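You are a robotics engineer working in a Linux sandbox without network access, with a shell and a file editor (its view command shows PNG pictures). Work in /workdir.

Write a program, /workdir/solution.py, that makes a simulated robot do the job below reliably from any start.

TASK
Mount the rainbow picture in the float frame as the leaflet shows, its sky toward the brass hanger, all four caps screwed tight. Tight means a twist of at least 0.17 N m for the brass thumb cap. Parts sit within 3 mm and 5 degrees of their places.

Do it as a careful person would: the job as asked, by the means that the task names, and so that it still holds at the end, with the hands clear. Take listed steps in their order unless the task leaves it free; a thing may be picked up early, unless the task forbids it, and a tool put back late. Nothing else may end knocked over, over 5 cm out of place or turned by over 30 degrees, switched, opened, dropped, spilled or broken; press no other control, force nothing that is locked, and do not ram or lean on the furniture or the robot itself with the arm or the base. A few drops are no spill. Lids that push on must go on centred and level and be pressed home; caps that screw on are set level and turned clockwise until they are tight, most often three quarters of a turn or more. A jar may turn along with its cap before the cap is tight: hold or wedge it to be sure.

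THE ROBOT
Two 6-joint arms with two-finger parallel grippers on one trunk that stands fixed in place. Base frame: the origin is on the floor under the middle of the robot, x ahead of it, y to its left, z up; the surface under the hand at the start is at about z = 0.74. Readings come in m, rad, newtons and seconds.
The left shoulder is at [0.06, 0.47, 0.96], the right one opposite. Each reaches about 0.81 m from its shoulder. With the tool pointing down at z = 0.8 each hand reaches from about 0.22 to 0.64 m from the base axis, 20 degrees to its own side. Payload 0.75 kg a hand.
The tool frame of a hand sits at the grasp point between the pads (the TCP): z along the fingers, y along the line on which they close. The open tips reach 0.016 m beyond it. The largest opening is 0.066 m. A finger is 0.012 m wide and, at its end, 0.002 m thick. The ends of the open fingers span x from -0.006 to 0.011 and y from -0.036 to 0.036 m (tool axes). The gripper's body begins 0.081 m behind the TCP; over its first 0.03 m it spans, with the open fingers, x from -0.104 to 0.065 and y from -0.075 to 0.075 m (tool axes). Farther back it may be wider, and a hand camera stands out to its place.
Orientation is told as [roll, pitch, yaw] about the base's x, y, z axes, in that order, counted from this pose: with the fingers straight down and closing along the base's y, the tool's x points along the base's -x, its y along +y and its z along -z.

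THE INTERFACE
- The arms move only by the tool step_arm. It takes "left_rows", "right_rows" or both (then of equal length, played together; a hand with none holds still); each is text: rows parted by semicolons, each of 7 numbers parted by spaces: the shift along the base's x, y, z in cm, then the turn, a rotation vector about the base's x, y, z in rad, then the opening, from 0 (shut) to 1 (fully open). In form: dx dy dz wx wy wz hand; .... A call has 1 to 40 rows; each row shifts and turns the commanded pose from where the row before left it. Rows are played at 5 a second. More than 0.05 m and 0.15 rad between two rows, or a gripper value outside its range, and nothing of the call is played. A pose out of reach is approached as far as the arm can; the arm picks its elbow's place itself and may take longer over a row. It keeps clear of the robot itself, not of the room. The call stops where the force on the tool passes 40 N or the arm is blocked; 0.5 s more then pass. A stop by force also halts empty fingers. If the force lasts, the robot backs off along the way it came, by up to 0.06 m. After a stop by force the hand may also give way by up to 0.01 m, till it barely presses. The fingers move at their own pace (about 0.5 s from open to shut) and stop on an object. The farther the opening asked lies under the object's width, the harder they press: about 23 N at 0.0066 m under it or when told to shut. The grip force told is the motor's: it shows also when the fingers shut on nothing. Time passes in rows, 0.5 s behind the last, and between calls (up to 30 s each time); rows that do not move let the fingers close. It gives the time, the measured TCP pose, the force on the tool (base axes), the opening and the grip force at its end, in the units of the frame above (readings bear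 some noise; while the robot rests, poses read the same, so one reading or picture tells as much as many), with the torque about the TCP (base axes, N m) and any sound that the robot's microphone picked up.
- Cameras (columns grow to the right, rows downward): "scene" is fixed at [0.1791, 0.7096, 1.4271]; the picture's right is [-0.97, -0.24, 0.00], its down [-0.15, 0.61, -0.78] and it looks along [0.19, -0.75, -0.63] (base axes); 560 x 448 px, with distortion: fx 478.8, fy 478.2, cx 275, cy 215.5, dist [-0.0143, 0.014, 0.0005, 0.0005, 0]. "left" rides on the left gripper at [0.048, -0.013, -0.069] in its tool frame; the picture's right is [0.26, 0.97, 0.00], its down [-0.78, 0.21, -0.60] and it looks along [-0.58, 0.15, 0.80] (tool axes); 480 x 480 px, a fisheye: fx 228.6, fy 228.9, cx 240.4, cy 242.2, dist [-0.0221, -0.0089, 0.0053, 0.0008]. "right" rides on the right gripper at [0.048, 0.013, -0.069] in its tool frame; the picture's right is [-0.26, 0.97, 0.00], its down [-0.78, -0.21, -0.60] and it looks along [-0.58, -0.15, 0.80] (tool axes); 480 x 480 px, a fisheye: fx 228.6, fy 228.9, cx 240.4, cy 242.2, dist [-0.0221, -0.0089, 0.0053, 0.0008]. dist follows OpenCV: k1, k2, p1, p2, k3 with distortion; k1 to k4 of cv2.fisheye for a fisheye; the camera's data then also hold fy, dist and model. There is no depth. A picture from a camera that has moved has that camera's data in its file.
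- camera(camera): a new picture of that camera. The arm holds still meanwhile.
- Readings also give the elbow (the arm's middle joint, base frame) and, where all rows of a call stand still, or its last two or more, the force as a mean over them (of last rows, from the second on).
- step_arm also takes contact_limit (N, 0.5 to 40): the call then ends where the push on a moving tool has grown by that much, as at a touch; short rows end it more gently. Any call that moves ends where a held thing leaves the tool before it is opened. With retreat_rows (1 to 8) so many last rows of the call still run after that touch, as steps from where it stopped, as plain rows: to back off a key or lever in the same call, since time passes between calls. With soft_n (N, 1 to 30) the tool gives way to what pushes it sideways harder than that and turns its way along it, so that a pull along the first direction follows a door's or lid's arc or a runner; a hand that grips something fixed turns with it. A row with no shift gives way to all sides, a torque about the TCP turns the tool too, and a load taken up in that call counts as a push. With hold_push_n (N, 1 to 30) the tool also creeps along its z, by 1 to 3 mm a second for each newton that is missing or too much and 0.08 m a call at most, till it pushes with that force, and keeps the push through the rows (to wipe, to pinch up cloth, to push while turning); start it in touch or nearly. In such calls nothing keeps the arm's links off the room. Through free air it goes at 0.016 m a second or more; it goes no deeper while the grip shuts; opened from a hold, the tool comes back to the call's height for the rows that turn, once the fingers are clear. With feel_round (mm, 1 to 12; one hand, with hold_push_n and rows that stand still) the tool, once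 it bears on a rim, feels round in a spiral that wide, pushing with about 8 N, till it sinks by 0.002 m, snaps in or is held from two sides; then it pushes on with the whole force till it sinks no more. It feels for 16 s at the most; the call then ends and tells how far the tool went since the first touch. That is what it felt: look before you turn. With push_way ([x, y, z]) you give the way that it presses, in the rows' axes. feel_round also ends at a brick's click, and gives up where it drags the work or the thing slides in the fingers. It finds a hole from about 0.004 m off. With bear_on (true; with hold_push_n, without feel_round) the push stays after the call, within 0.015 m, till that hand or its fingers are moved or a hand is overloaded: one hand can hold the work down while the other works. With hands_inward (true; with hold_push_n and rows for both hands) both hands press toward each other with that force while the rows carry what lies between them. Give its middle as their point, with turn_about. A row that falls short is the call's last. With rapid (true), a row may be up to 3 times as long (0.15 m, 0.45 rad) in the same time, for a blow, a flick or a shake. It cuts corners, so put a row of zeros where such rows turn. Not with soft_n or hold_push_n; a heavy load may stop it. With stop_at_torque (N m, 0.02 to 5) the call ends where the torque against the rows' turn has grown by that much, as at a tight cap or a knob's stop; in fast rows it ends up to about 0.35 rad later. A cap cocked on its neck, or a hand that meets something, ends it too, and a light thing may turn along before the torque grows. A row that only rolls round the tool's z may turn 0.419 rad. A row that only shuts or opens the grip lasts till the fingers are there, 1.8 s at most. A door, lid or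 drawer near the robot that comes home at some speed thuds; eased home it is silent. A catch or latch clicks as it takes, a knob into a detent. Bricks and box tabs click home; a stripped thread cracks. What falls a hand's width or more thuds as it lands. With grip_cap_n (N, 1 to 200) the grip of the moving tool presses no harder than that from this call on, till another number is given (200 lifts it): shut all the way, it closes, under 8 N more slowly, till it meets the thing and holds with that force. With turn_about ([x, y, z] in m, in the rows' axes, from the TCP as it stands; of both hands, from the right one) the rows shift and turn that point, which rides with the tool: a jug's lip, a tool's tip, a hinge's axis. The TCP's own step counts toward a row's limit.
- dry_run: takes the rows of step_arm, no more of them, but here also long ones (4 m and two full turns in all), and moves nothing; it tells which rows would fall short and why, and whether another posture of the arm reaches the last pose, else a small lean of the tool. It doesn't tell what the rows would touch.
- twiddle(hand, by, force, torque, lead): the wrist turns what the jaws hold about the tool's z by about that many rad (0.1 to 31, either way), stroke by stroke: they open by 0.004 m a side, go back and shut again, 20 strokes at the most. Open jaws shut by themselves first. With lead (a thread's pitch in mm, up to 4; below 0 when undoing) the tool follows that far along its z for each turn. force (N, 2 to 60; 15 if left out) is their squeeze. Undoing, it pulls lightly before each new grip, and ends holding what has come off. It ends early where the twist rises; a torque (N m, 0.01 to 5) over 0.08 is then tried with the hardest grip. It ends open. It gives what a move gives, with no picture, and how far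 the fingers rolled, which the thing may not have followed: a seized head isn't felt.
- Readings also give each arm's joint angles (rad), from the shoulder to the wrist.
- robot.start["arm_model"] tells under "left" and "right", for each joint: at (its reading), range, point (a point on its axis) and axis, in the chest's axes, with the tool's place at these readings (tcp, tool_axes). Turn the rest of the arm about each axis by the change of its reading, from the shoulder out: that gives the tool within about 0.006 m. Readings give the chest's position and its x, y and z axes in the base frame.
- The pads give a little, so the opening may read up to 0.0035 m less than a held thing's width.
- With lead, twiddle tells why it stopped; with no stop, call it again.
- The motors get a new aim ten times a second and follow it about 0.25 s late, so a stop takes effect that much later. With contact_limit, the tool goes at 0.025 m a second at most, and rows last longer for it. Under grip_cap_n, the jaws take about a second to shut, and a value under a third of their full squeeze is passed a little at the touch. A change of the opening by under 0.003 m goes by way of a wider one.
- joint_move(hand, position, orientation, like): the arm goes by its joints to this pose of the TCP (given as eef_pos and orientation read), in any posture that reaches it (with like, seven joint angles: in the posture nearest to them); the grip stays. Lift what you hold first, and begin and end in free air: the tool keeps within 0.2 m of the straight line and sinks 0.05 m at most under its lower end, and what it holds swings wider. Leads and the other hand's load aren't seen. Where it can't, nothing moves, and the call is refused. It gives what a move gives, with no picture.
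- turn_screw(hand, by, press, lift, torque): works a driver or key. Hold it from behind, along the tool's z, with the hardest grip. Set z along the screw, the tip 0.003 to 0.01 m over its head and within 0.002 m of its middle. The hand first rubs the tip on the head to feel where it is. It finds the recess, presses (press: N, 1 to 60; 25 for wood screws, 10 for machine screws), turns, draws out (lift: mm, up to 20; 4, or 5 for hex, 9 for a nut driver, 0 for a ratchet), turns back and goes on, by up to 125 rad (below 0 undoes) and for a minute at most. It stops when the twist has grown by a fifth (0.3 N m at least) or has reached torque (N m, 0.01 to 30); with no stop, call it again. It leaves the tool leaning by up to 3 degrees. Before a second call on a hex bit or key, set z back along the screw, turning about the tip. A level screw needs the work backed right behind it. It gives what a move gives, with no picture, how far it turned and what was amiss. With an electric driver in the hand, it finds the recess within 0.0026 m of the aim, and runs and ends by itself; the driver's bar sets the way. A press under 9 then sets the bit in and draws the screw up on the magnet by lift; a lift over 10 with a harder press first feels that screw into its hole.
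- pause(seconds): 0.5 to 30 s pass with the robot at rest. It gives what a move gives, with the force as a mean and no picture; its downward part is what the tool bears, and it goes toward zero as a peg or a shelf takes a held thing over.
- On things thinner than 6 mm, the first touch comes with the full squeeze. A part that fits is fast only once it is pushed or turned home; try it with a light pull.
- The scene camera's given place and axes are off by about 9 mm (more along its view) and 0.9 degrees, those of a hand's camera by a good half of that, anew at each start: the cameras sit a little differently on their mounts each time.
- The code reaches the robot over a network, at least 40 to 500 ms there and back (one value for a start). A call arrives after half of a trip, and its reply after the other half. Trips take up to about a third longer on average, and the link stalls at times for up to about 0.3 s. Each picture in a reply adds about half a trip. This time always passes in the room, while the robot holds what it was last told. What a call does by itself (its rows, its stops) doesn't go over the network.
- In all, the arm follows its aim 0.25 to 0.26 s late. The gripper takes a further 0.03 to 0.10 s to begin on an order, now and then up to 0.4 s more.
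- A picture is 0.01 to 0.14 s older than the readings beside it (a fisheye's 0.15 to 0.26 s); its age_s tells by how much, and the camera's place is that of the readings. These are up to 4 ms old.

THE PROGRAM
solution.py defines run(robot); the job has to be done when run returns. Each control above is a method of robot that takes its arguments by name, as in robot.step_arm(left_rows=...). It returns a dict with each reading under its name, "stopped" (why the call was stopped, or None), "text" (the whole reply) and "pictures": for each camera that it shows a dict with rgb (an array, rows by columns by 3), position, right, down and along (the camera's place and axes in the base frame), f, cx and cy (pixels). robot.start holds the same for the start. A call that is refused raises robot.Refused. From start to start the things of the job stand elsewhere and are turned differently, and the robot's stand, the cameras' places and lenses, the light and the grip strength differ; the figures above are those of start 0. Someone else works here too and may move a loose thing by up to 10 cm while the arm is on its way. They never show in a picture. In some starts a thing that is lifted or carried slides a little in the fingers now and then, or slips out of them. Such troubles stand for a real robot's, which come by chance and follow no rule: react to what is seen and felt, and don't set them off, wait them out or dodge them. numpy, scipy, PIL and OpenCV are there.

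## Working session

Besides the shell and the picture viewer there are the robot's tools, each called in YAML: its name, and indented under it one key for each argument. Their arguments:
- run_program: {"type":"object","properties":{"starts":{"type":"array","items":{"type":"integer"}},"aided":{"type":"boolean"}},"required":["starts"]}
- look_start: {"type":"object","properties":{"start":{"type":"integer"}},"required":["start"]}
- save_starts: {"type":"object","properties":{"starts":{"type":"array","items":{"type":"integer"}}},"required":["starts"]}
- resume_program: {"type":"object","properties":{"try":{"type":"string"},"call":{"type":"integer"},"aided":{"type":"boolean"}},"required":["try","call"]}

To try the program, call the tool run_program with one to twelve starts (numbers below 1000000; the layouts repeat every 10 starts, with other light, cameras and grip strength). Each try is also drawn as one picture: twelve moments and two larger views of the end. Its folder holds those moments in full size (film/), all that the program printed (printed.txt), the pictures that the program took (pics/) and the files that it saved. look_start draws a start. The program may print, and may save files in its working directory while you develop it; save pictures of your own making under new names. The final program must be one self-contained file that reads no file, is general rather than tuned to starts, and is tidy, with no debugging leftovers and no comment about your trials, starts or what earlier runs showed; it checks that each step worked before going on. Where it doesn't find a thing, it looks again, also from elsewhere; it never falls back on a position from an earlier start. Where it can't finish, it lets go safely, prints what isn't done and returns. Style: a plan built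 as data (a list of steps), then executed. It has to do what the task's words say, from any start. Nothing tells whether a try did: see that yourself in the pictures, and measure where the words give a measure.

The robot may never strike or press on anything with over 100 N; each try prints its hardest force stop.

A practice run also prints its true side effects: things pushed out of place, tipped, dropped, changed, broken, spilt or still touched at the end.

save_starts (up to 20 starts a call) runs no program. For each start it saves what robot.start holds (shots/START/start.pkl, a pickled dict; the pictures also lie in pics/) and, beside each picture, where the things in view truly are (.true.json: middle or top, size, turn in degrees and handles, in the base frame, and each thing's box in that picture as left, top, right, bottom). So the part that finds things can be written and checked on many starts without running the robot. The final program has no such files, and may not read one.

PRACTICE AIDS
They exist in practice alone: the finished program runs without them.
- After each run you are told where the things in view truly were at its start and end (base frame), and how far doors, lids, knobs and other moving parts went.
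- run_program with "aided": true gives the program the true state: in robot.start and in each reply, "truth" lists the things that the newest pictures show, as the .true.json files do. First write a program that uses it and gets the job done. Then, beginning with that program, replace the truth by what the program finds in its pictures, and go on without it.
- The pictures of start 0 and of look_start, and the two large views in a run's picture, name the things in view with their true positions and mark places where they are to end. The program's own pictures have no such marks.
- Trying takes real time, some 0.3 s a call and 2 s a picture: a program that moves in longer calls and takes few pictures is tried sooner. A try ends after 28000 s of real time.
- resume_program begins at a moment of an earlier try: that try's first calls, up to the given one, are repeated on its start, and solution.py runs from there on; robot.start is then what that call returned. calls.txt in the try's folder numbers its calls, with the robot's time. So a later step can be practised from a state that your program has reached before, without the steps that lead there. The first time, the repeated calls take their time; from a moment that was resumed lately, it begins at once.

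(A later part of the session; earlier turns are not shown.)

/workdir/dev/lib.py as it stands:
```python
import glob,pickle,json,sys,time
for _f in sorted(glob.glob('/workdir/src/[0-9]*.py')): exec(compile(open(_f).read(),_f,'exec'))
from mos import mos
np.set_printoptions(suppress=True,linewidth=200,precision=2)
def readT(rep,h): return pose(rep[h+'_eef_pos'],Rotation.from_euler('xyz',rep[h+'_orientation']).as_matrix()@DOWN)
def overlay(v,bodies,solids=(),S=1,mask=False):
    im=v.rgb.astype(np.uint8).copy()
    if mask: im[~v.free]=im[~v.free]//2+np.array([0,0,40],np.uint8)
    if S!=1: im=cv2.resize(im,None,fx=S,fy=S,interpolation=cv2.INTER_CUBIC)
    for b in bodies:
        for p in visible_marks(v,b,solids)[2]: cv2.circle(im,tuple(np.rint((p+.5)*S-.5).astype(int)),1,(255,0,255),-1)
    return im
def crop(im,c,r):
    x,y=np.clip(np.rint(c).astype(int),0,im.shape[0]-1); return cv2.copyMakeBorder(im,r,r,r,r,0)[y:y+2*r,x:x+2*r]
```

```bash
cd /workdir && cat src/70_small* src/80_screw* src/90_plan*
```

```text
# ---------------------------------------------------------------- moving spacers and caps

SPINS = [pose(axes=turn(Z * angle)) for angle in np.arange(36) * np.pi / 18]
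LEANS = np.arange(-32, 32) * np.pi / 32
DETOUR_COST = 2.5
Transfer = collections.namedtuple("Transfer", "cost arm part hold start goal")


def strain(rig, arm, T, opening, but=(), limit=np.inf):
    """How awkward this pose of a hand is; infinite over the limit, out of reach, or where it would touch something."""
    lean = np.arccos(np.clip(-T[2, 2], -1, 1))
    if lean > 1.25 or lean ** 2 >= limit or np.linalg.norm(carry(T, -Z * HAND_LENGTH) - arm.root) > UPPER_ARM + FOREARM:
        return np.inf
    room = arm.room(T)
    cost = lean ** 2 + np.interp(room, (0.0, 0.08, 0.22), (1.5, 0.4, 0.0))
    if room < 0.02 or cost >= limit or arm.room(aloft(T)) < -0.03:
        return np.inf
    points = carry(T, hand_points(opening))
    margins = np.interp(hand_points(opening)[:, 2], (-0.05, TIP), (0.006, 0.001))
    spare = (np.minimum(rig.kit.clearance(points, but), arm.stand_clearance(points)) / margins).min()
    return cost + 0.5 * max(0.0, 2.5 - spare) + 50 * trespass(points).max() if spare > 1 else np.inf


def grasp(kind, lean):
    """A part's pose in the jaws of a hand that leans so far from its axis; the tips stay off the floor."""
    tilt = abs(wrap(4 * lean) / 4)
    beyond = (kind.height / 2 - 0.0035 - 0.005 * np.sin(tilt)) / np.cos(tilt)
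    return pose([0.0018, 0.0, TIP - beyond], aim_axes(0.0, lean).T)


def clear_opening(kind):
    return 2 * kind.radius + 0.014


def on_its_side(kind):
    return pose(axes=turn(Y * (np.pi / 2 - kind.rake)))


def stances(part, skew):
    """The part's poses with a level y axis; the jaws may turn a lying one by skew as they close."""
    if part.lying:
        poses = [pose(part.place, turn(Z * (bearing(part.axis) + skew))) @ on_its_side(part) @ spin for spin in SPINS[::18]]
    else:
        poses = [pose(part.place, np.eye(3) if part.axis[2] > 0 else DOWN) @ spin for spin in SPINS]
    return poses + [T @ UPEND for T in poses if isinstance(part, Spacer)]


def easiest(rig, arm, part, hold, poses, limit=np.inf):
    """The least strain of holding the part so in one of the poses, and that pose."""
    best = np.inf, poses[0]
    for T in poses:
        cost = strain(rig, arm, T @ inverse(hold), clear_opening(part), [part], min(limit, best[0]))
        if cost < best[0] - 0.02:
            best = cost, T
    return best


def ways_to_take(rig, part):
    """The ways that a hand can take the part, the easiest first.

    Shallow grips, skew grips, grips on the end faces and those that bring the camera low cost extra.
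    """
    if part.lying:
        variants = [(2 * abs(skew) + 0.5 * abs(across), skew, pose(axes=turn(X * across * np.pi / 2)))
                    for across in (0, 1, -1) for skew in (0.0, -0.35, 0.35)]
    else:
        variants = [(0.0, 0.0, pose()), (0.7, 0.0, pose(-Z * 0.003 * np.sign(part.axis[2])))]
    ways = []
    for arm, (extra, skew, seating) in itertools.product(rig.arms, variants):
        poses = stances(part, skew)
        for lean in LEANS:
            hold = grasp(part, lean) @ seating
            cost, start = easiest(rig, arm, part, hold, poses)
            if cost < np.inf:
                ways.append(Transfer(cost + extra + 3 * max(0.0, np.sin(lean)) ** 2, arm, part, hold, start, None))
    return sorted(ways, key=lambda way: way.cost)


def best_transfer(rig, ways, goals):
    """The easiest of the ways to take a part that also brings it to one of the goal poses."""
    best = Transfer(np.inf, *[None] * 5)
    for way in itertools.takewhile(lambda way: way.cost < best.cost, ways):
        cost, goal = easiest(rig, way.arm, way.part, way.hold, goals, best.cost - way.cost)
        if way.cost + cost < best.cost:
            best = way._replace(cost=way.cost + cost, goal=goal)
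    return best


def stud_goals(kit, kind, index):
    return [pose(kit.back.stud(index, STUD_TOP + kind.height / 2 - kind.entry)) @ spin for spin in SPINS]


def free_spots(rig, part):
    """Places on the board with room round them, the nearest to both arms first."""
    kit = rig.kit
    grid = np.array(list(itertools.product(np.linspace(-0.125, 0.125, 11), np.linspace(-0.36, 0.36, 25), [BOARD_TOP])))
    spots = carry(kit.board.T, grid)
    room = np.min([thing.distance(spots + Z * 0.015) for thing in kit.obstacles() if thing not in (part, kit.board)], axis=0)
    spots = [spot for spot in spots[room > 0.038] if not in_the_way(rig, Cap(pose(spot + Z * Cap.radius)))]
    return sorted(spots, key=lambda spot: max(np.linalg.norm(spot - arm.root) for arm in rig.arms))


def resting_goals(part, spots, lying=False):
    posture, rise = (on_its_side(part), part.radius) if lying else (pose(), part.height / 2)
    return [pose(spot + Z * rise) @ spin @ posture for spot in spots for spin in SPINS]


def lose(rig, arm, part, point, reason):
    """Gives a part up, finds it anew, and ends the attempt."""
    arm.load = None
    rig.kit.parts = [other for other in rig.kit.parts if other is not part]
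    rig.grip(arm, clear_opening(part))
    search_near(rig, part, point)
    raise Trouble(f"a {part.name} {reason}")


def holding(arm, part, hold):
    span = part.height if abs(hold[1, 2]) > 0.7 else 2 * part.radius
    return abs(arm.width + 0.001 - span) < 0.003


def pick(rig, transfer):
    """Closes in on the part picture by picture, and takes it."""
    kit, arm, part = rig.kit, transfer.arm, transfer.part
    grip = inverse(part.T) @ transfer.start @ inverse(transfer.hold)
    over = lambda height: shifted(part.T, Z * height) @ grip
    rig.clear_way(arm)
    rig.travel(arm, over(0.06), clear_opening(part))
    for height in (0.028, 0.0, 0.0, 0.0, 0.0):
        view, before = rig.look(arm), part.T
        steep = unit(view.place - part.place)[2] > 0.55
        if refit(kit, [view], part, 0.005 if height else 0.0025) < (0.25 if steep else 0.12):
            lose(rig, arm, part, part.place, "was no longer in its place")
        part.T = part.T if steep else before
        if np.linalg.norm(gap(view.tool, over(0.0))[:3]) < 0.0016:
            break
        rig.descend(arm, over(height))
    else:
        view = rig.look(arm)
    rig.grip(arm, 0.0)
    if not holding(arm, part, transfer.hold):
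        lose(rig, arm, part, part.place, "was not caught")
    kit.parts.remove(part)
    arm.load, part.laid = part, over(0.0) @ transfer.hold
    arm.hold = part.caught = pose((inverse(view.tool) @ part.T)[:3, 3] * (1, 0, 1), transfer.hold[:3, :3])


def watch_load(rig, arm, look):
    """Takes a picture and finds how the part sits in the jaws, where it may have slid."""
    part = arm.load
    if not holding(arm, part, arm.hold):
        lose(rig, arm, part, arm.T[:3, 3], "slipped out of the hand")
    view, results = look(arm), []
    in_tool = np.kron(np.eye(2), view.tool[:3, :3])
    for shift, spin, search in ((0.001, 0.015, ((5, 3, 2), 0)), (0.003, 0.15, ((14, 4, 2), 150))):
        part.T, part.slack = view.tool @ part.caught, in_tool @ slack((shift, 0.0004, shift), (0, spin, 0))
        results.append((Fit([view], [part], (), *search).support(part), inverse(view.tool) @ part.T))
    (firm, arm.hold), (slid, hold) = results
    if slid > firm + 0.12:
        arm.hold = part.caught = hold
    part.T, part.slack = view.tool @ arm.hold, slack()


def steer(rig, arm, goal, tolerance):
    """Brings the held part to the pose that goal() gives."""
    for _ in range(3):
        rig.descend(arm, goal() @ inverse(arm.hold))
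        watch_load(rig, arm, rig.look)
        if np.linalg.norm(gap(arm.load.T, goal())[:2]) < tolerance:
            return


def bring(rig, arm, goal):
    """Carries the held part to a little above the goal."""
    rig.clear_way(arm)
    rig.travel(arm, shifted(goal, Z * 0.025) @ inverse(arm.hold))
    watch_load(rig, arm, rig.look)


def release(rig, arm, goal):
    """Lets the part go, rises, and checks that it has stayed at the pose that goal() gives."""
    part, arm.load = arm.load, None
    rig.grip(arm, clear_opening(part))
    rig.move(arm, aloft(arm.T), pace=FAST)
    view = rig.look(arm)
    part.T = goal()
    if refit(rig.kit, [view], part, 0.003) < 0.5 and not shows_at(rig, arm, part, goal):
        lose(rig, arm, part, part.place, "did not stay where it was put")


def set_down(rig, arm, goal):
    part = arm.load
    bring(rig, arm, goal)
    steer(rig, arm, lambda: shifted(goal, Z * 0.006), 0.004)
    rig.move(arm, shifted(goal, -Z * 0.001) @ inverse(arm.hold), pace=CREEP)
    release(rig, arm, lambda: goal)
    rig.kit.parts.append(part)


def put_down(rig, arm):
    """Frees the hand of a small part, at worst where it was taken from, and has a new look at it."""
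    part = arm.load
    goals = [part.laid, *resting_goals(part, free_spots(rig, part)[::8])]
    set_down(rig, arm, easiest(rig, arm, part, arm.hold, goals)[1])
    rig.kit.parts.remove(part)
    rig.kit.parts.append(inspect(rig, part) or part)


def put_aside(rig, part):
    """Moves a part to where both hands reach it, upright if that can be done in one go."""
    spots, ways = free_spots(rig, part), ways_to_take(rig, part)
    upright, lying = (best_transfer(rig, ways, resting_goals(part, spots[:9:3], posture)) for posture in (False, True))
    transfer = upright if upright.cost < lying.cost + DETOUR_COST else lying
    if transfer.cost == np.inf:
        raise Trouble(f"a {part.name} cannot be reached")
    pick(rig, transfer)
    set_down(rig, transfer.arm, transfer.goal)


def slip_on(rig, arm, index, axes):
    """Lowers the held part over a stud. Returns whether it has gone on."""
    part, back = arm.load, rig.kit.back
    touch = STUD_TOP + part.height / 2
    for attempt in range(10):
        aside = heading(2.4 * attempt) * 0.0012 * (attempt > 2)
        at = lambda height: pose(back.stud(index, touch + height) + aside, axes)
        steer(rig, arm, lambda: at(0.005), 0.0012)
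        rig.move(arm, at(-part.entry) @ inverse(arm.hold), pace=CREEP)
        watch_load(rig, arm, rig.peek)
        if part.place[2] < touch - 0.5 * part.entry:
            return True
    return False


def choose_transfer(rig, kind, index):
    """Shares the loose parts out among the studs still bare; this stud's part is brought nearer if need be."""
    kit = rig.kit
    for _ in range(4):
        parts = [part for part in kit.parts if isinstance(part, kind)]
        studs = range(index, len(STUDS))[:len(parts)]
        takes = [ways_to_take(rig, part) for part in parts]
        table = [[best_transfer(rig, ways, stud_goals(kit, kind, stud)) for stud in studs] for ways in takes]
        costs = np.minimum([[transfer.cost for transfer in row] for row in table],
                           [[DETOUR_COST + (ways[0].cost if ways else 99)] for ways in takes])
        chosen, *_ = min(itertools.permutations(range(len(parts)), len(studs)),
                         key=lambda order: sum(costs[row, column] for column, row in enumerate(order)))
        if table[chosen][0].cost <= costs[chosen, 0]:
            return table[chosen][0]
        put_aside(rig, parts[chosen])
    raise Trouble(f"no {kind.name} can be brought to the stud")


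def mount_part(rig, kind, index):
    """Puts a spacer or a cap on a stud."""
    kit = rig.kit
    if kit.back.on_stud(kind, index):
        return
    take_stock(rig, kind)
    transfer = choose_transfer(rig, kind, index)
    arm, part, axes = transfer.arm, transfer.part, transfer.goal[:3, :3]
    pick(rig, transfer)
    bring(rig, arm, transfer.goal)
    if not slip_on(rig, arm, index, axes):
        raise Trouble(f"the {kind.name} would not go on its stud")
    depths = np.arange(0.004, part.place[2] - kind.rest - 0.001, 0.002)
    lower = [shifted(arm.T, -Z * depth) for depth in depths]
    lower = list(itertools.takewhile(lambda T: strain(rig, arm, T, clear_opening(part)) < np.inf, lower))
    if lower:
        rig.move(arm, lower[-1], pace=CREEP)
    release(rig, arm, lambda: pose(kit.back.stud(index, kind.rest)))
    part.T = pose(kit.back.stud(index, kind.rest))
    kit.back.mount(part)


# ---------------------------------------------------------------- screwing the caps

SCREW_OPENING, TIGHT_TWIST = 0.042, 0.2


def screwing_pose(centre, yaw, lean):
    return pose(centre, turn(Z * yaw)) @ inverse(shifted(grasp(Cap, lean), -X * 0.0012))


def best_stroke(rig, cap):
    """The arm, its lean, and the first and last yaw of the best clockwise stroke on this cap."""
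    options = []
    for arm, lean in itertools.product(rig.arms, (0.0, 0.2, 0.35, 0.5, 0.65, 0.8)):
        radial, centre = bearing(cap.place - arm.root), np.r_[cap.place[:2], Cap.seat]

        def free(swing):
            T = screwing_pose(centre, radial + swing, lean)
            return arm.room(T) > 0.12 and strain(rig, arm, T, SCREW_OPENING, [cap]) < np.inf

        ends = [max([0, *itertools.takewhile(free, way * np.arange(0.0, 2.8, 0.1))], key=abs) for way in (1, -1)]
        options.append(((ends[0] - ends[1]) * (1 - 0.7 * lean), arm, lean, radial + ends[0], radial + ends[1]))
    worth, *stroke = max(options, key=lambda option: option[0])
    if worth < 0.2:
        raise Trouble("a cap is out of reach")
    return stroke


def swing(rig, arm, lean, yaws, centres, **options):
    """Turns the hand about a cap from one yaw to the other. Returns the yaw reached, and whether that is all the way."""
    path = [screwing_pose(centre, yaw, lean) for centre, yaw in zip(np.linspace(*centres, 16), np.linspace(*yaws, 16))]
    if rig.move(arm, *path[1:], pace=FAST, **options):
        return yaws[1], True
    middle = np.mean(yaws)
    return middle + wrap(bearing(arm.actual[:3, 1]) - np.pi / 2 - middle), False


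def screw_cap(rig, index):
    """Puts a cap on a stud and turns it clockwise, stroke by stroke, till it has twice stood the twist."""
    mount_part(rig, Cap, index)
    back = rig.kit.back
    cap, home = back.on_stud(Cap, index), back.stud(index)
    arm, lean, first, last = best_stroke(rig, cap)
    centre = lambda more=0.0: back.stud(index, np.interp(cap.turned + more, (0, cap.thread), (cap.rest, cap.seat)))
    start = lambda: screwing_pose(centre(), first, lean)
    rig.clear_way(arm)
    approach(rig, arm, start, SCREW_OPENING)
    stalls = 0
    for _ in range(60):
        rig.grip(arm, 0.0)
        if not holding(arm, cap, pose()):
            del back.mounted[cap]
            lose(rig, arm, cap, cap.place, "came off its stud")
        end = centre(first - last) + np.clip(home - back.stud(index), -0.0015, 0.0015)
        yaw, free = swing(rig, arm, lean, (first, last), (centre(), end), stop_at_torque=TIGHT_TWIST)
        cap.turned += first - yaw
        stalls = 0 if free or cap.turned < cap.thread else stalls + 1
        rig.grip(arm, SCREW_OPENING)
        back.play = 0.003
        if not free:
            arm.settle(arm.reading)
        if stalls == 2 or cap.turned > 1.6 * cap.thread:
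            break
        swing(rig, arm, lean, (yaw, first), (end + Z * 0.004, end))
        close_in(rig, arm, start)
    rig.move(arm, aloft(arm.T))
    if stalls < 2:
        cap.turned = cap.thread
        print("A cap is screwed down, but the fingers slip on it before the full twist is felt.")


# ---------------------------------------------------------------- the plan

CORNERS = ("top left", "top right", "bottom left", "bottom right")
PLAN = [
    ("find the frame", find_frame),
    ("find the parts", take_stock),
    ("check which way the picture lies", check_sky),
    ("make room for the picture", make_room, Panel),
    ("mount the picture", mount_plate, Panel),
    *((f"put on the {corner} spacer", mount_part, Spacer, index) for index, corner in enumerate(CORNERS)),
    ("make room for the pane", make_room, Pane),
    ("mount the pane", mount_plate, Pane),
    *((f"screw on the {corner} cap", screw_cap, index) for index, corner in enumerate(CORNERS)),
]
ATTEMPTS = 4


def let_go(rig):
    """Puts down whatever is held, and lifts the hands clear."""
    for arm in sorted(rig.arms, key=lambda arm: arm.load is None):
        with contextlib.suppress(Trouble, rig.robot.Refused):
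            if isinstance(arm.load, Plate):
                lay_back(rig, arm)
            elif arm.load:
                put_down(rig, arm)
            rig.grip(arm, max(arm.opening, SCREW_OPENING))
            rig.park(arm)


def perform(rig, name, action, *arguments):
    """Tries one step of the plan a few times. Returns whether it worked."""
    for _ in range(ATTEMPTS):
        try:
            action(rig, *arguments)
            return True
        except (Trouble, rig.robot.Refused) as trouble:
            print(f"While trying to {name}: {trouble}.")
            let_go(rig)
    return False


def run(robot):
    rig = Rig(robot)
    left = list(itertools.dropwhile(lambda step: perform(rig, *step), PLAN))
    let_go(rig)
    print("Not done: " + "; ".join(step[0] for step in left) if left else "The picture is mounted.")
```

```bash
cd /workdir && cat src/75_plates* dev/harness.py dev/ed.py
```

```text
# ---------------------------------------------------------------- mounting the plates
# A plate is pinched at one edge. Its far holes go on first, over a finger of the other hand, which
# keeps it from wedging; then it is let down level.

PINCH_DEPTH, FORK_OPENING, REST_SPAN = 0.022, 0.031, 0.146
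CARRY_TILT, HOOK_TILT = 0.21, 0.245


def edge_of(T, arm):
    """The middle of a plate's lower edge on this arm's side, with x pointing into the plate."""
    inward = Y * SIDE[arm.hand]
    return T @ pose(-inward * PLATE_HALF, turn(Z * bearing(inward)))


def fork(arm, T, inset, rise, pitch, opening, depth=0.0):
    """A tool pose and an opening: the lower pad reaches by depth past a point near the edge of a plate at T."""
    along, _, up = turn(Y * pitch).T
    across = Y * SIDE[arm.hand]
    place = X * inset + Z * rise + along * (depth - TIP) + up * opening / 2 - across * 0.001
    return edge_of(T, arm) @ pose(place, np.column_stack([across, np.cross(along, across), along])), opening


def lifting_stages(arm, T):
    """Beside the plate's edge, round it, and up about the far rest till the jaws can shut."""
    inward = np.linspace((-0.008, -0.01, 0.7, FORK_OPENING, 0.0), (0.0, -0.003, 0.62, FORK_OPENING, PINCH_DEPTH), 6)
    upward = [(REST_SPAN * (1 - np.cos(angle)), REST_SPAN * np.sin(angle), pitch, opening, PINCH_DEPTH)
              for angle, pitch, opening in np.linspace((0.0, 0.62, FORK_OPENING), (0.175, 0.38, 0.012), 10)]
    return [fork(arm, T, *stage) for stage in (*inward, *upward)]


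def ledge(arm, back):
    return fork(arm, back.T, 0.01, 0.04, 0.6, FULL_WIDTH)


def parting_stages(arm, back, plate, opening):
    """Down to the plate's seat and out from under its edge."""
    rise = min(plate.seat + 0.0043, 0.036)
    return [fork(arm, back.T, inset, rise, 0.8, opening) for inset in (0.007, -0.006)]


def holder_of(rig, plate):
    return rig.arms[int(plate.place[1] < rig.kit.back.place[1])]


def in_the_way(rig, part, plates=None):
    """Whether a small part stands on a plate, or where a hand has to go to mount it."""
    for plate in plates or rig.kit.plates:
        stages = lifting_stages(holder_of(rig, plate), plate.T)[::5]
        stages += [parting_stages(arm, rig.kit.back, plate, FULL_WIDTH)[-1] for arm in rig.arms]
        if plate.spans(part.place) or min(part.distance(carry(T, hand_points(w))).min() for T, w in stages) < 0.007:
            return True
    return False


def cut_off(rig, part, kind):
    """Whether the frame, with this kind of plate on it and slid a little, would keep the hands from the part."""
    easiest_way = lambda: min((way.cost for way in ways_to_take(rig, part)), default=np.inf)
    now, slid = easiest_way(), shifted(rig.kit.back.T, 0.006 * unit((part.place - rig.kit.back.place) * (1, 1, 0)))
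    rig.kit.reserved = [Back(slid), *(kind(shifted(slid, Z * height)) for height in np.arange(BACK_TOP, kind.stack, 0.008))]
    later = easiest_way()
    rig.kit.reserved = []
    return later > now + 1


def make_room(rig, kind):
    take_stock(rig, kind)
    for part in list(rig.kit.parts):
        if in_the_way(rig, part, [rig.kit.known[kind]]) or cut_off(rig, part, kind):
            put_aside(rig, part)


def lopsidedness(kit, views, thing, corner, tint):
    """How much more of the tint a strip across the thing's +x end has than one across its other end."""
    strip = np.linspace(corner, np.multiply(corner, (1, -1, 1)), 15)
    ends = [colours_at(kit, views, carry(thing.T, strip * (end, 1, 1))) @ tint for end in (1, -1)]
    return np.median(ends[0]) - np.median(ends[1]) if min(map(len, ends)) else 0.0


def check_sky(rig):
    """Makes sure that the picture's blue end and the frame's brass end point the same way."""
    take_stock(rig, Panel)
    kit, panel = rig.kit, rig.kit.known[Panel]
    arm = holder_of(rig, panel)
    rig.clear_way(arm)
    views = [rig.look_at(arm, thing.place, 0.2) for thing in (kit.back, panel)]
    sky = lopsidedness(kit, views, panel, (0.049, 0.06, PLATE_THICK), BLUE)
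    brass = -lopsidedness(kit, views, kit.back, (0.084, 0.01, 0.024), BLUE)
    if sky * brass < -0.1:
        raise Trouble("the picture lies with its sky away from the hanger")


def close_in(rig, arm, goal):
    """Corrects an empty hand's pose, by its own pictures, till it is the one that goal() gives."""
    for _ in range(4):
        if np.linalg.norm(gap(rig.look(arm).tool, goal())[:3]) < 0.002:
            break
        rig.descend(arm, goal())


def approach(rig, arm, goal, opening):
    """Takes an empty hand down to the pose that goal() gives."""
    rig.travel(arm, shifted(goal(), Z * 0.06), opening)
    for height in (0.025, 0.0):
        rig.look(arm)
        rig.descend(arm, shifted(goal(), Z * height))
    close_in(rig, arm, goal)


def gripping(arm):
    return abs(arm.width - PLATE_THICK) < 0.002


def lift_plate(rig, arm, plate):
    approach(rig, arm, lambda: lifting_stages(arm, plate.T)[0][0], FORK_OPENING)
    plate.laid = plate.T
    rig.follow(arm, lifting_stages(arm, plate.T))
    rig.grip(arm, 0.0)
    rig.kit.plates.remove(plate)
    arm.load, arm.hold = plate, inverse(fork(arm, pose(), 0.0, 0.0, 0.0, PLATE_THICK, PINCH_DEPTH - 0.003)[0])
    if not gripping(arm):
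        raise Trouble(f"the {plate.name} was not caught")
    rig.move(arm, *(fork(arm, plate.laid, *stage, CARRY_TILT, PLATE_THICK, PINCH_DEPTH)[0] for stage in ((0.02, 0.06), (0.03, 0.095))))


def lay_back(rig, arm):
    """Returns the held plate to its rests."""
    plate, stages = arm.load, lifting_stages(arm, arm.load.laid)[::-1]
    rig.move(arm, shifted(arm.T, Z * 0.04), fork(arm, plate.laid, 0.02, 0.08, CARRY_TILT, PLATE_THICK, PINCH_DEPTH)[0])
    rig.move(arm, shifted(stages[0][0], Z * 0.02), pace=CREEP)
    rig.follow(arm, stages)
    plate.T, plate.play, arm.load = plate.laid, 0.005, None
    rig.kit.plates.append(plate)


def watch_plate(rig, holder, slip):
    """Finds the held plate in the other hand's picture; it may have slid in the jaws by about slip."""
    plate, tool = holder.load, holder.actual
    expected = tool @ holder.hold
    plate.T = expected
    view = rig.peek(rig.other(holder), [plate])
    doubt = np.kron(np.eye(2), expected[:3, :3]) @ slack((slip, slip, 0.002), (3 * slip + 0.008, 0.015, 8 * slip))
    doubt[:3] += np.cross(doubt[3:].T, expected[:3, 3] - tool[:3, 3]).T
    if fit_plate(rig.kit, plate, [view], [expected], doubt) > 0.4:
        holder.hold = inverse(tool) @ plate.T
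    elif slip < 0.01:
        watch_plate(rig, holder, 0.012)
    else:
        raise Trouble(f"the held {plate.name} was not seen")


def hook_on(rig, holder):
    """Sets the plate's far holes over their studs. Returns whether both have gone on."""
    plate, back = holder.load, rig.kit.back
    far = Y * SIDE[holder.hand] * STUDS[0, 1]
    holes = far + np.outer((1, -1), X * STUDS[0])
    misses = lambda: back.local(carry(plate.T, holes)) - holes - Z * STUD_TOP

    def at(height, tilt=CARRY_TILT):
        hinge = pose(far + Z * (STUD_TOP + height), turn(np.cross(Z, unit(far)) * tilt))
        return back.T @ hinge @ pose(-far) @ inverse(holder.hold)

    rig.move(holder, shifted(at(0.02), -0.3 * far), pace=0.02)
    for step, height in enumerate((0.008, 0.005, 0.005, 0.005, 0.005, None)):
        if not gripping(holder):
            raise Trouble(f"the {plate.name} slipped out of the hand")
        holder.settle(holder.reading)
        watch_plate(rig, holder, 0.002 if step else 0.005)
        if height is None or step > 1 and np.abs(misses()[:, :2]).max() < 0.0012:
            break
        rig.descend(holder, at(height))
    rig.move(holder, at(-0.008, HOOK_TILT), pace=CREEP)
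    watch_plate(rig, holder, 0.003)
    return misses()[:, 2].max() < -0.003


def let_down(rig, holder):
    """Opens the jaws and lowers the near edge on one finger. Takes it again if the near holes miss."""
    plate, back = holder.load, rig.kit.back
    rim = edge_of(plate.T, holder)[:3, 3]
    inset, _, rise = carry(inverse(edge_of(back.T, holder)), rim)
    depth = TIP - carry(inverse(holder.actual), rim)[2]
    stages = np.linspace((inset, rise, HOOK_TILT - 0.06, 0.008, depth), (0.0, 0.048, 0.6, FORK_OPENING, 0.013), 16)
    stages = [fork(holder, back.T, *stage) for stage in stages]
    rig.follow(holder, stages)
    plate.T = shifted(back.T, Z * 0.05)
    views = [rig.peek(arm, [plate]) for arm in rig.arms]
    fit_plate(rig.kit, plate, views, [plate.T], slack((0.0015, 0.0015, 0.004), (0.04, 0.02, 0.01)))
    if edge_of(plate.T, holder)[2, 3] < STUD_TOP - 0.003:
        return True
    rig.follow(holder, stages[::-1])
    rig.grip(holder, 0.0)
    return False


def mount_plate(rig, kind):
    kit, plate = rig.kit, rig.kit.known[kind]
    holder = holder_of(rig, plate)
    helper = rig.other(holder)
    rig.clear_way(helper)
    approach(rig, helper, lambda: ledge(helper, kit.back)[0], FULL_WIDTH)
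    lift_plate(rig, holder, plate)
    for _ in range(5):
        if hook_on(rig, holder) and let_down(rig, holder):
            break
        rig.move(holder, shifted(holder.T, Z * 0.022), pace=CREEP)
    else:
        raise Trouble(f"the {plate.name} would not go on the studs")
    holder.load = None
    for stage in range(2):
        goals = {arm: parting_stages(arm, kit.back, plate, arm.opening)[stage][0] for arm in rig.arms}
        rig.play({arm: paced(arm, straight(arm, [goal]), CREEP) for arm, goal in goals.items()})
    rig.play({arm: paced(arm, straight(arm, [shifted(arm.T, Z * 0.08 - Y * SIDE[arm.hand] * 0.01)]), SLOW) for arm in rig.arms})
    plate.T, kit.back.play = shifted(kit.back.T, Z * plate.seat), 0.003
    views = [rig.look(arm, [plate]) for arm in rig.arms]
    seat = shifted(kit.back.T, Z * plate.seat)
    if fit_plate(kit, plate, views, [seat], sliding(0.001, 0.008)) < 0.4:
        raise Trouble(f"the {plate.name} does not lie in its place")
    kit.back.mount(plate)

# ======== dev harness
import pickle, time, traceback
class Rec:
    def __init__(s,robot):
        s.r=robot; s.start=robot.start; s.Refused=robot.Refused; s.log=[('start',{},{})]; s.truth=robot.start.get('truth') or []; s.out=open('out.txt','w'); s.t=0; s.views=[]; s.depth=0
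        b=[t for t in s.truth if 'board' in t['name']]
        s.O=np.array(b[0]['centre'])*(1,1,0)+(.01,0,.74) if b else None
    def __getattr__(s,n):
        def f(**k):
            r=getattr(s.r,n)(**k); s.log.append((n,k,{a:b for a,b in r.items() if a not in('pictures','text','arm_model')})); s.t=r.get('time',s.t)
            if n!='camera': s.last=r
            if r.get('truth'): s.truth=r['truth']
            ex={a:b for a,b in r.items() if a not in('stopped','text','time','truth','pictures','taken','arm_model','stops so far') and not a.startswith(('left_','right_','chest','left joints','right joints')) and 'mean' not in a}
            if r.get('stopped') or ex: s.say('!!',n,r.get('stopped'),ex)
            return r
        return f
    def say(s,*a):
        f=lambda x:'%.2f'%x if isinstance(x,(float,np.floating)) else '['+' '.join('%.1f'%v for v in x.ravel())+']' if isinstance(x,np.ndarray) else x
        print(len(s.log)-1,' '*s.depth,*map(f,a),file=s.out,flush=True)
    def things(s,name): return [(np.array(t['centre'])-s.O,t['yaw'],t['tilt']) for t in s.truth if name in t['name']]
    def tell(s,name,near=None):
        T=s.things({'picture':'gem','pane':'acrylic'}.get(name,name))
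        if near is not None: T=sorted(T,key=lambda t:np.linalg.norm(t[0]-near))[:1]
        return ' '.join('T(%.0f %.0f %.0f y%.0f t%.0f)'%(*t[0]*1e3-(12*(name=='back'),0,0),t[1],t[2]) for t in T)
    def save(s): pickle.dump(dict(log=s.log,views=s.views,O=s.O),open('log.pkl','wb'))
def hook(owner,name,after=None,before=None):
    d=globals() if owner is None else None; f=d[name] if d else getattr(owner,name)
    def g(*a,**k):
        if before: before(*a,**k)
        r=f(*a,**k)
        if after: after(r,*a,**k)
        return r
    if d: d[name]=g
    else: setattr(owner,name,g)
def desc(p): return 'None' if p is None else '%s%s(%.0f %.0f %.0f)%s'%(p.name,'L%.0f'%np.degrees(bearing(p.axis)) if p.lying else 'U'*int(p.axis[2]<0),*p.place*1e3,'%.2f'%p.shown if hasattr(p,'shown') else '')
def trace(R):
    import sys
    caller=lambda:sys._getframe(3).f_code.co_name
    def loc(v,rig,arm,view,screens=()):
        R.view=v; R.views.append(dict(n=len(R.log)-1,hand=arm.hand,T=v.T,tool=v.tool,sup=v.fit.support(v),back=rig.kit.back.T,width=arm.width,free=np.packbits(v.free),act=arm.actual,aim=arm.T))
        if not v.placed or v.fit.support(rig.kit.back)<.4 and v.fit.tally(rig.kit.back)[1]>30: R.say('weak view',arm.hand,v.fit.support(v),[np.int32(v.fit.tally(b)).tolist() for b in rig.kit.landmarks()])
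    hook(Rig,'locate',loc)
    hook(None,'perform',before=lambda rig,name,*a:R.say('==',name,'t=%.0f'%R.t,rig.kit.back.place[:2]*1e3,np.degrees(bearing(rig.kit.back.T[:3,0])),R.tell('back')))
    hook(None,'collect',lambda r,rig,*a:R.say('parts',*map(desc,rig.kit.parts)))
    hook(None,'inspect',lambda r,rig,g:R.say('inspect',desc(g),'->',desc(r),R.tell(g.name,g.place)))
    hook(None,'hollowness',lambda r,k,v,p,e:r and p.name=='cap' and R.say(' hollow',e,np.array(r)*10))
    hook(None,'refit',lambda r,k,v,p,reach:caller()!='examine' and R.say(' refit',caller(),r,p.place*1e3,R.tell(p.name,p.place),'sup',v[0].fit.support(v[0])))
    hook(None,'pick',lambda r,rig,t:R.say(' caught',t.arm.width*1e3,(t.arm.hold-t.hold)[:3,3]*1e3),lambda rig,t:R.say('pick',desc(t.part),t.arm.hand,'cost',t.cost,'lean %.0f'%np.degrees(np.arctan2(-t.hold[0,2],-t.hold[2,2]))))
    fits=[]
    hook(Fit,'__init__',lambda r,s,*a,**k:(fits.append(s),len(fits)>3 and fits.pop(0)))
    hook(None,'watch_load',lambda r,rig,arm,look:R.say(' load',caller(),*[f.support(arm.load) for f in fits[-2:]],gap(arm.load.caught,arm.hold)[[0,1,2,4]]*1e3,'at',arm.load.place*1e3,R.tell(arm.load.name,arm.load.place),'sup',R.view.fit.support(R.view),'F',arm.force))
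    hook(None,'fit_plate',lambda r,k,p,*a:(caller()!='spot_plates' or r>.45) and R.say(' plate',caller(),r,(p.place+.002*Z)*1e3,np.degrees(turn_vector(p.T[:3,:3])),R.tell(p.name),R.tell('back')))
    hook(None,'lift_plate',lambda r,rig,arm,p:R.say(' lifted',arm.width*1e3,R.tell(p.name)))
    for n in('hook_on','let_down','slip_on'): hook(None,n,lambda r,*a,n=n:R.say(n,r))
    hook(None,'lose',before=lambda rig,arm,p,pt,why:R.say('LOST',desc(p),why,arm.width*1e3,R.tell(p.name,pt)))
    def rel(arm):
        c=R.things('cap')
        return R.tell('cap',arm.actual[:3,3]) if c else ''
    hook(None,'swing',lambda r,rig,arm,lean,yaws,c,**o:o and R.say(' turn',arm.hand[0],lean,yaws[0]-yaws[1],yaws[0]-r[0],r[1],'M',arm.torque*100,'w',arm.width*1e3,R.last[arm.hand+'_grasp_force'],rel(arm),rig.kit.back.place[:2]*1e3))
    hook(None,'close_in',lambda r,rig,arm,goal:R.say(' close',arm.hand[0],gap(goal(),R.view.tool)[:3]*1e3))
    hook(None,'lopsidedness',lambda r,*a:R.say(' lop',r))
    hook(Trouble,'__init__',before=lambda s,*a:R.say('TROUBLE',*a))
    for f in globals().get('TRACERS',[]): f(R)
run0=run
def run(robot):
    global R
    R=Rec(robot); trace(R)
    try: run0(R)
    except Exception: R.say(traceback.format_exc()); raise
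    finally: R.say('end t=%.0f'%R.t); R.save()
import glob
def sub(f, old, new, n=1):
    p=glob.glob('/workdir/src/'+f+'*')[0] if f[0].isdigit() else '/workdir/'+f
    s=open(p).read()
    assert s.count(old)==n, (f, s.count(old), old[:70])
    open(p,'w').write(s.replace(old,new))
def func(f, name, new):
    """replace top-level def name by new text"""
    import re
    p=glob.glob('/workdir/src/'+f+'*')[0]; s=open(p).read()
    m=re.search(r'^def '+name+r'\(.*?(?=\n\n\n|\n?\Z)', s, re.S|re.M); assert m,(f,name)
    open(p,'w').write(s[:m.start()]+new.strip('\n')+s[m.end():])
```

```bash
cd /workdir && cat src/20_fit* && cat dev/rv.py dev/scr.py && ls dev runs
```

```text
# ---------------------------------------------------------------- pictures and edge fitting

STEP, RIDGE, ANY = range(3)
WARM, BLUE, LIGHT, DARK = (1.0, 0.0, -1.0), (0.0, -1.0, 1.0), (0.3, 0.5, 0.2), (-0.3, -0.5, -0.2)
WHITE, NO_BLUE, GEMS, GREEN = (0.0, 0.0, 1.0), (0.0, 0.0, -1.0), (-0.8, -0.2, 0.0), (-2.5, 2.0, 0.3)
IMAGE_RADIUS = 236


class Rigid:
    """Something with a pose T. The columns of slack are the ways it may be off, one sigma each."""

    def __init__(self, T):
        self.T = T
        self.slack = np.zeros((6, 0))

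    @property
    def place(self):
        return self.T[:3, 3]

    def local(self, points):
        return carry(inverse(self.T), points)


def slack(shift=(0, 0, 0), spin=(0, 0, 0)):
    sigmas = np.r_[np.broadcast_to(shift, 3), np.broadcast_to(spin, 3)].astype(float)
    return np.diag(sigmas)[:, sigmas > 0]


def grain(rgb, floor):
    """The way that the colour changes at each pixel: twice its angle, as a complex number of size 0 to 1."""
    down, right = np.gradient(cv2.GaussianBlur(np.log(rgb + 12), (0, 0), 0.7), axis=(0, 1))
    squares = ((right + 1j * down) ** 2).sum(2)
    return squares / (np.abs(squares) + floor ** 2)


class View(Rigid):
    """One fisheye picture and the pose of the camera that took it."""

    def __init__(self, picture):
        u, _, vt = np.linalg.svd(np.column_stack([picture[k] for k in ("right", "down", "along")]))
        super().__init__(pose(picture["position"], u @ vt))
        self.rgb = np.asarray(picture["rgb"], np.float32)
        self.focal = np.array([picture["f"], picture["fy"]])
        self.centre = np.array([picture["cx"], picture["cy"]])
        self.lens = np.r_[np.array(picture["dist"])[3::-1], 1.0]
        rows, columns = np.indices(self.rgb.shape[:2])
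        height, width = rows.shape
        inside = np.hypot(columns - width / 2, rows - height / 2) < IMAGE_RADIUS
        self.free = inside & (np.minimum(rows, columns) > 3) & (rows < height - 4) & (columns < width - 4)

    def project(self, points):
        c = self.local(points)
        r = np.hypot(c[..., 0], c[..., 1]) + 1e-12
        angle = np.minimum(np.arctan2(r, c[..., 2]), 1.9)
        return c[..., :2] * (angle * np.polyval(self.lens, angle ** 2) / r)[..., None] * self.focal + self.centre

    def rays(self, pixels):
        x = (np.asarray(pixels, float) - self.centre) / self.focal
        angle = radius = np.linalg.norm(x, axis=-1, keepdims=True) + 1e-12
        for _ in range(5):
            angle = radius / np.polyval(self.lens, angle ** 2)
        return np.concatenate([x * np.sin(angle) / radius, np.cos(angle)], -1) @ self.T[:3, :3].T

    def colours(self, pixels):
        """The colours at an array of pixels (rows by columns by 2)."""
        return cv2.remap(self.rgb, pixels.astype(np.float32), None, cv2.INTER_LINEAR)

    def grain(self):
        return grain(self.rgb, 0.03)

    def shows(self, pixels):
        at = np.clip(np.rint(pixels), 0, np.array(self.free.shape[::-1]) - 1).astype(int)
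        return self.free[at[..., 1], at[..., 0]]

    def cover(self, corners, margin):
        """Marks what the convex solid with these corners hides."""
        share = np.linspace(0, 1, 5)[:, None, None, None]
        points = (corners[:, None] * share + corners[None] * (1 - share)).reshape(-1, 3)
        points = points[unit(points - self.place) @ self.T[:3, 2] > 0]
        if len(points) < 3:
            return
        outline = cv2.convexHull(np.rint(self.project(points)).astype(np.int32))
        mask = np.zeros(self.free.shape, np.uint8)
        cv2.fillConvexPoly(mask, outline, 1)
        cv2.polylines(mask, [outline], True, 1, 2 * margin)
        self.free = self.free & (mask == 0)


def marks(points, along, outward, tint=LIGHT, kind=STEP, weight=1.0):
    """Edge samples, one a row. Inside a STEP edge, or on a RIDGE, the colour has more of the tint."""
    count = len(points)
    columns = [np.broadcast_to(c, (count, 3)) for c in (points, along, outward, tint)]
    return np.hstack(columns + [np.full((count, 1), kind), np.full((count, 1), weight)])


def line_marks(a, b, outward, spacing, **style):
    a, b = np.asarray(a, float), np.asarray(b, float)
    count = max(2, int(np.linalg.norm(b - a) / spacing))
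    return marks(a + (b - a) * ((np.arange(count) + 0.5) / count)[:, None], unit(b - a), outward, **style)


def ring_marks(centre, radius, count, **style):
    angles = np.arange(count) * 2 * np.pi / count
    outward = np.column_stack([np.cos(angles), np.sin(angles), np.zeros(count)])
    return marks(np.asarray(centre) + radius * outward, np.cross(Z, outward), outward, **style)


def carry_marks(T, rows):
    return np.hstack([carry(T, rows[:, :3]), rows[:, 3:6] @ T[:3, :3].T, rows[:, 6:9] @ T[:3, :3].T, rows[:, 9:]])


def find_edges(view, pixels, normals, tints, kinds, reach):
    """For each sample, the offsets (pixels) and strengths (0 to 1) of the three best edges across it."""
    steps = np.arange(-reach - 4, reach + 4.01, 0.5)
    raw = view.colours(pixels[:, None] + normals[:, None] * steps[:, None])
    answers = []
    for colours in (np.log(raw + 12.0), raw):
        slope = ndimage.gaussian_filter1d(colours, 1.7, axis=1, order=1)
        crest = ndimage.gaussian_filter1d(colours, 3.2, axis=1, order=2)
        answers.append(np.choose(kinds[:, None], [-6.0 * np.einsum("nsc,nc->ns", slope, tints),
                                                  -24.0 * np.einsum("nsc,nc->ns", crest, tints),
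                                                  3.0 * np.linalg.norm(slope, axis=2)]))
    contrast, answer = answers
    before, here, after = answer[:, :-2], answer[:, 1:-1], answer[:, 2:]
    peaks = (here > before) & (here >= after) & (here > 0) & (np.abs(steps[1:-1]) <= reach)
    strength = np.where(peaks, np.maximum(contrast[:, 1:-1], 0), 0)
    offsets = steps[1:-1] + 0.25 * (before - after) / np.minimum(before - 2 * here + after, -1e-6)
    best = np.argsort(-strength, axis=1)[:, :3]
    strength, offsets = np.take_along_axis(strength, best, 1), np.take_along_axis(offsets, best, 1)
    strength = strength ** 2 / (strength ** 2 + 0.12 ** 2) * np.sqrt(strength / (strength[:, :1] + 1e-9))
    return np.where(strength > 0, offsets, 0), strength


def visible_marks(view, body, solids):
    """The body's edge samples that this view can show, with their places, pixels and pixel normals."""
    rows = body.marks(carry(inverse(body.T), view.place))
    points = carry(body.T, rows[:, :3])
    pixels = view.project(points)
    keep = view.shows(pixels)
    for solid in solids:
        if solid is not body:
            keep &= ~solid.hides(view.place, points)
    rows, points, pixels = rows[keep], points[keep], pixels[keep]
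    along, outward = (view.project(points + 1e-4 * rows[:, k:k + 3] @ body.T[:3, :3].T) - pixels for k in (3, 6))
    normals = unit(along[:, ::-1] * (1, -1))
    normals *= np.where((normals * outward).sum(1) < 0, -1, 1)[:, None]
    return rows, points, pixels, normals


class Fit:
    """Moves views and bodies, each within its slack, till the bodies' edges lie on those in the pictures."""

    def __init__(self, views, bodies, solids=(), reaches=(10, 5, 3), guesses=0):
        self.views, self.bodies, self.solids = views, bodies, solids
        movers = [m for m in (*views, *bodies) if m.slack.shape[1]]
        ends = np.cumsum([0] + [m.slack.shape[1] for m in movers])
        self.span = {m: slice(a, b) for m, a, b in zip(movers, ends, ends[1:])}
        self.state = np.zeros(ends[-1])
        self.information = np.eye(ends[-1])
        self.counts = {}
        origins = [m.T for m in movers]
        for reach in reaches:
            if not self.measure(reach):
                break
            self.solve(reach, guesses if reach == reaches[0] else 0)
            for mover, origin in zip(movers, origins):
                mover.T = nudged(origin, mover.slack @ self.state[self.span[mover]])

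    def measure(self, reach):
        blocks, self.owners = [], []
        for view, body in itertools.product(self.views, self.bodies):
            rows, points, pixels, normals = visible_marks(view, body, self.solids)
            if not len(rows):
                continue
            pull = np.stack([((view.project(points + 1e-5 * e) - pixels) * normals).sum(1) for e in (X, Y, Z)], 1) * 1e5
            slopes = np.zeros((len(rows), len(self.state)))
            for mover, sign in ((body, 1), (view, -1)):
                if mover in self.span:
                    slopes[:, self.span[mover]] = sign * np.hstack([pull, np.cross(points - mover.place, pull)]) @ mover.slack
            found = find_edges(view, pixels, normals, rows[:, 9:12], rows[:, 12].astype(int), reach)
            blocks.append((slopes, *found, rows[:, 13]))
            self.owners.append((view, body, len(rows)))
        if blocks:
            self.slopes, self.offsets, self.strengths, self.weights = map(np.concatenate, zip(*blocks))
        return bool(blocks)

    def match(self, step, blur):
        misses = self.offsets - (self.slopes @ step)[:, None]
        return self.strengths * np.exp(-0.5 * (misses / blur) ** 2)

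    def merit(self, step, blur):
        agreement = np.log1p(self.match(step, blur).sum(1) / 0.15)
        return 0.25 * self.weights @ agreement - 0.5 * np.sum((self.state + step) ** 2)

    def settle(self, step, blurs):
        for blur in blurs:
            match = self.match(step, blur)
            shares = match / (match.sum(1, keepdims=True) + 0.15) * (0.25 * self.weights / blur ** 2)[:, None]
            information = self.slopes.T @ (self.slopes * shares.sum(1)[:, None]) + np.eye(len(step))
            step = np.linalg.solve(information, self.slopes.T @ (shares * self.offsets).sum(1) - self.state)
        return self.merit(step, blurs[-1]), step, information

    def solve(self, reach, guesses):
        blurs = np.geomspace(reach / 2.5, max(0.6, reach / 9), 9)
        tries = [self.settle(np.zeros(len(self.state)), blurs)]
        if guesses:
            steps = np.random.default_rng(0).normal(size=(guesses, len(self.state)))
            steps = sorted(steps, key=lambda step: -self.merit(step, blurs[4]))[:max(3, guesses // 25)]
            tries += [self.settle(step, blurs[3:]) for step in steps]
        self.score, step, self.information = max(tries, key=lambda t: t[0])
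        agreement = self.match(step, 1.0).max(1)
        self.state = self.state + step
        pieces = np.split(agreement, np.cumsum([count for *_, count in self.owners])[:-1])
        self.counts = {(view, body): (piece.sum(), count) for (view, body, count), piece in zip(self.owners, pieces)}

    def tally(self, thing):
        """How many edge samples of this body or view were found, and how many were looked for."""
        return np.sum([(0, 0)] + [count for pair, count in self.counts.items() if thing in pair], axis=0)

    def support(self, thing):
        found, sought = self.tally(thing)
        return found / (sought + 3)

    def spread(self, mover):
        """The covariance of the mover's pose after the fit."""
        span = self.span[mover]
        return mover.slack @ np.linalg.inv(self.information)[span, span] @ mover.slack.T

# loader of recorded views of a harness run
from lib import *
import os
class Run:
    def __init__(s,name):
        s.d=glob.glob('/workdir/runs/'+name)[-1]; P=pickle.load(open(s.d+'/log.pkl','rb')); s.log,s.recs,s.O=P['log'],P['views'],P['O']
        s.cams=[i for i,(n,k,r) in enumerate(s.log) if n=='camera']
    def file(s,rec):
        if rec['n']==0 or s.log[rec['n']][0]!='camera': return s.d+'/pics/000_%s.png'%rec['hand']
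        fs=sorted([f for f in glob.glob(s.d+'/pics/*.png') if not os.path.basename(f).startswith('000_')],key=lambda f:int(os.path.basename(f).split('_')[0]))
        assert len(fs)==len(s.cams),(len(fs),len(s.cams)); return fs[s.cams.index(rec['n'])]
    def views(s,a,b=None):
        out=[]
        for rec in s.recs:
            if a<=rec['n']<=(a if b is None else b):
                f=s.file(rec); p=json.load(open(f[:-3]+'json')); p['rgb']=cv2.imread(f)[...,::-1]; p.setdefault('f',p.get('fx')); v=View(p)
                v.T,v.tool,v.rec,v.n,v.hand,v.placed=rec['T'],rec['tool'],rec,rec['n'],rec['hand'],rec['sup']>.25; v.free=np.unpackbits(rec['free']).reshape(480,480)>0; out.append(v)
        return out
    def kit(s,v,plates=True):
        k=Kit(); k.back.T=v.rec['back']
        if plates: k.plates=[Panel(pose(REST_PLACES[0])),Pane(pose(REST_PLACES[1]))]
        return k
from rv import *
import re
for d in sorted(glob.glob('/workdir/runs/'+sys.argv[1])):
    r=Run(os.path.basename(d)); L=open(d+'/out.txt').read().split('\n'); blocks=[]
    for l in L:
        if '== screw' in l: blocks.append([])
        if ' turn ' in l and blocks: blocks[-1].append(int(l.split()[0]))
    for b in blocks:
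        if not b: continue
        h='left' if 'left_rows' in r.log[b[0]][1] else 'right'
        def rel(n):
            while not r.log[n][2].get('truth'): n-=1
            R=r.log[n][2]; T=R['truth']; p=np.array(r.log[b[0]][2][h+'_eef_pos'])
            c=min([t for t in T if 'cap' in t['name']],key=lambda t:np.linalg.norm((t['centre']-p)[:2])); return c['yaw']-[t for t in T if 'back' in t['name']][0]['yaw']
        def t6(n): R=r.log[n][2]; return -readT(R,h)[:3,2]@R[h+'_ft_torque']
        n0=b[0]-1
        while r.log[n0][0]!='camera': n0-=1
        dl=lambda n:int((rel(n0)-rel(n)+180)%360-180)
        tt=np.array([t6(n) for n in b])*100; free=tt[:4] if len(b)<9 else tt[:8]
        print(d[-2:],h[0],len(b),'F%.0f'%r.log[b[0]][2][h+'_grasp_force'],'free %.0f sd %.1f'%(np.median(free),free.std()),*['%d/%.0f'%(dl(n),t) for n,t in zip(b[-int(sys.argv[2]):],tt[-int(sys.argv[2]):])],'end',dl(b[-1]+2))
dev:
D.pkl
Ts.pkl
a.png
act.py
act2.py
act3.py
an.py
arm.py
arm2.py
b.png
base0.py
cam0.py
cmdfit.py
cmdtrack.py
crops.py
det.py
det2.py
ds.py
e1.py
e2.py
e3.py
e4.py
ed.py
fake.py
fing.py
geo.py
geo2.py
harness.py
hs.py
id2.py
id3.py
kf.py
kin0.py
lay.py
lib.py
loc.pkl
log.pkl
m0.png
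m1.png
mos.py
mounts.pkl
moved.py
o0.txt
o1.txt
oracle.py
out.txt
ov.py
prof.py
rv.py
sal.py
scr.py
setup0.py
t.py
t1.py
tab.py
top.py
v1.py
w4.py
z.py
z2.py

runs:
002_start1
003_start0
004_start0
004_start1
005_start0
005_start5
005_start9
006_start0
007_start0
007_start10
007_start21
008_start0
008_start3
008_start6
009_start30
009_start31
009_start32
009_start33
009_start34
009_start35
009_start36
009_start37
009_start38
009_start9
010_start40
010_start42
010_start44
010_start47
011_start50
011_start51
011_start52
011_start53
011_start54
011_start55
011_start56
011_start57
011_start58
011_start59
```

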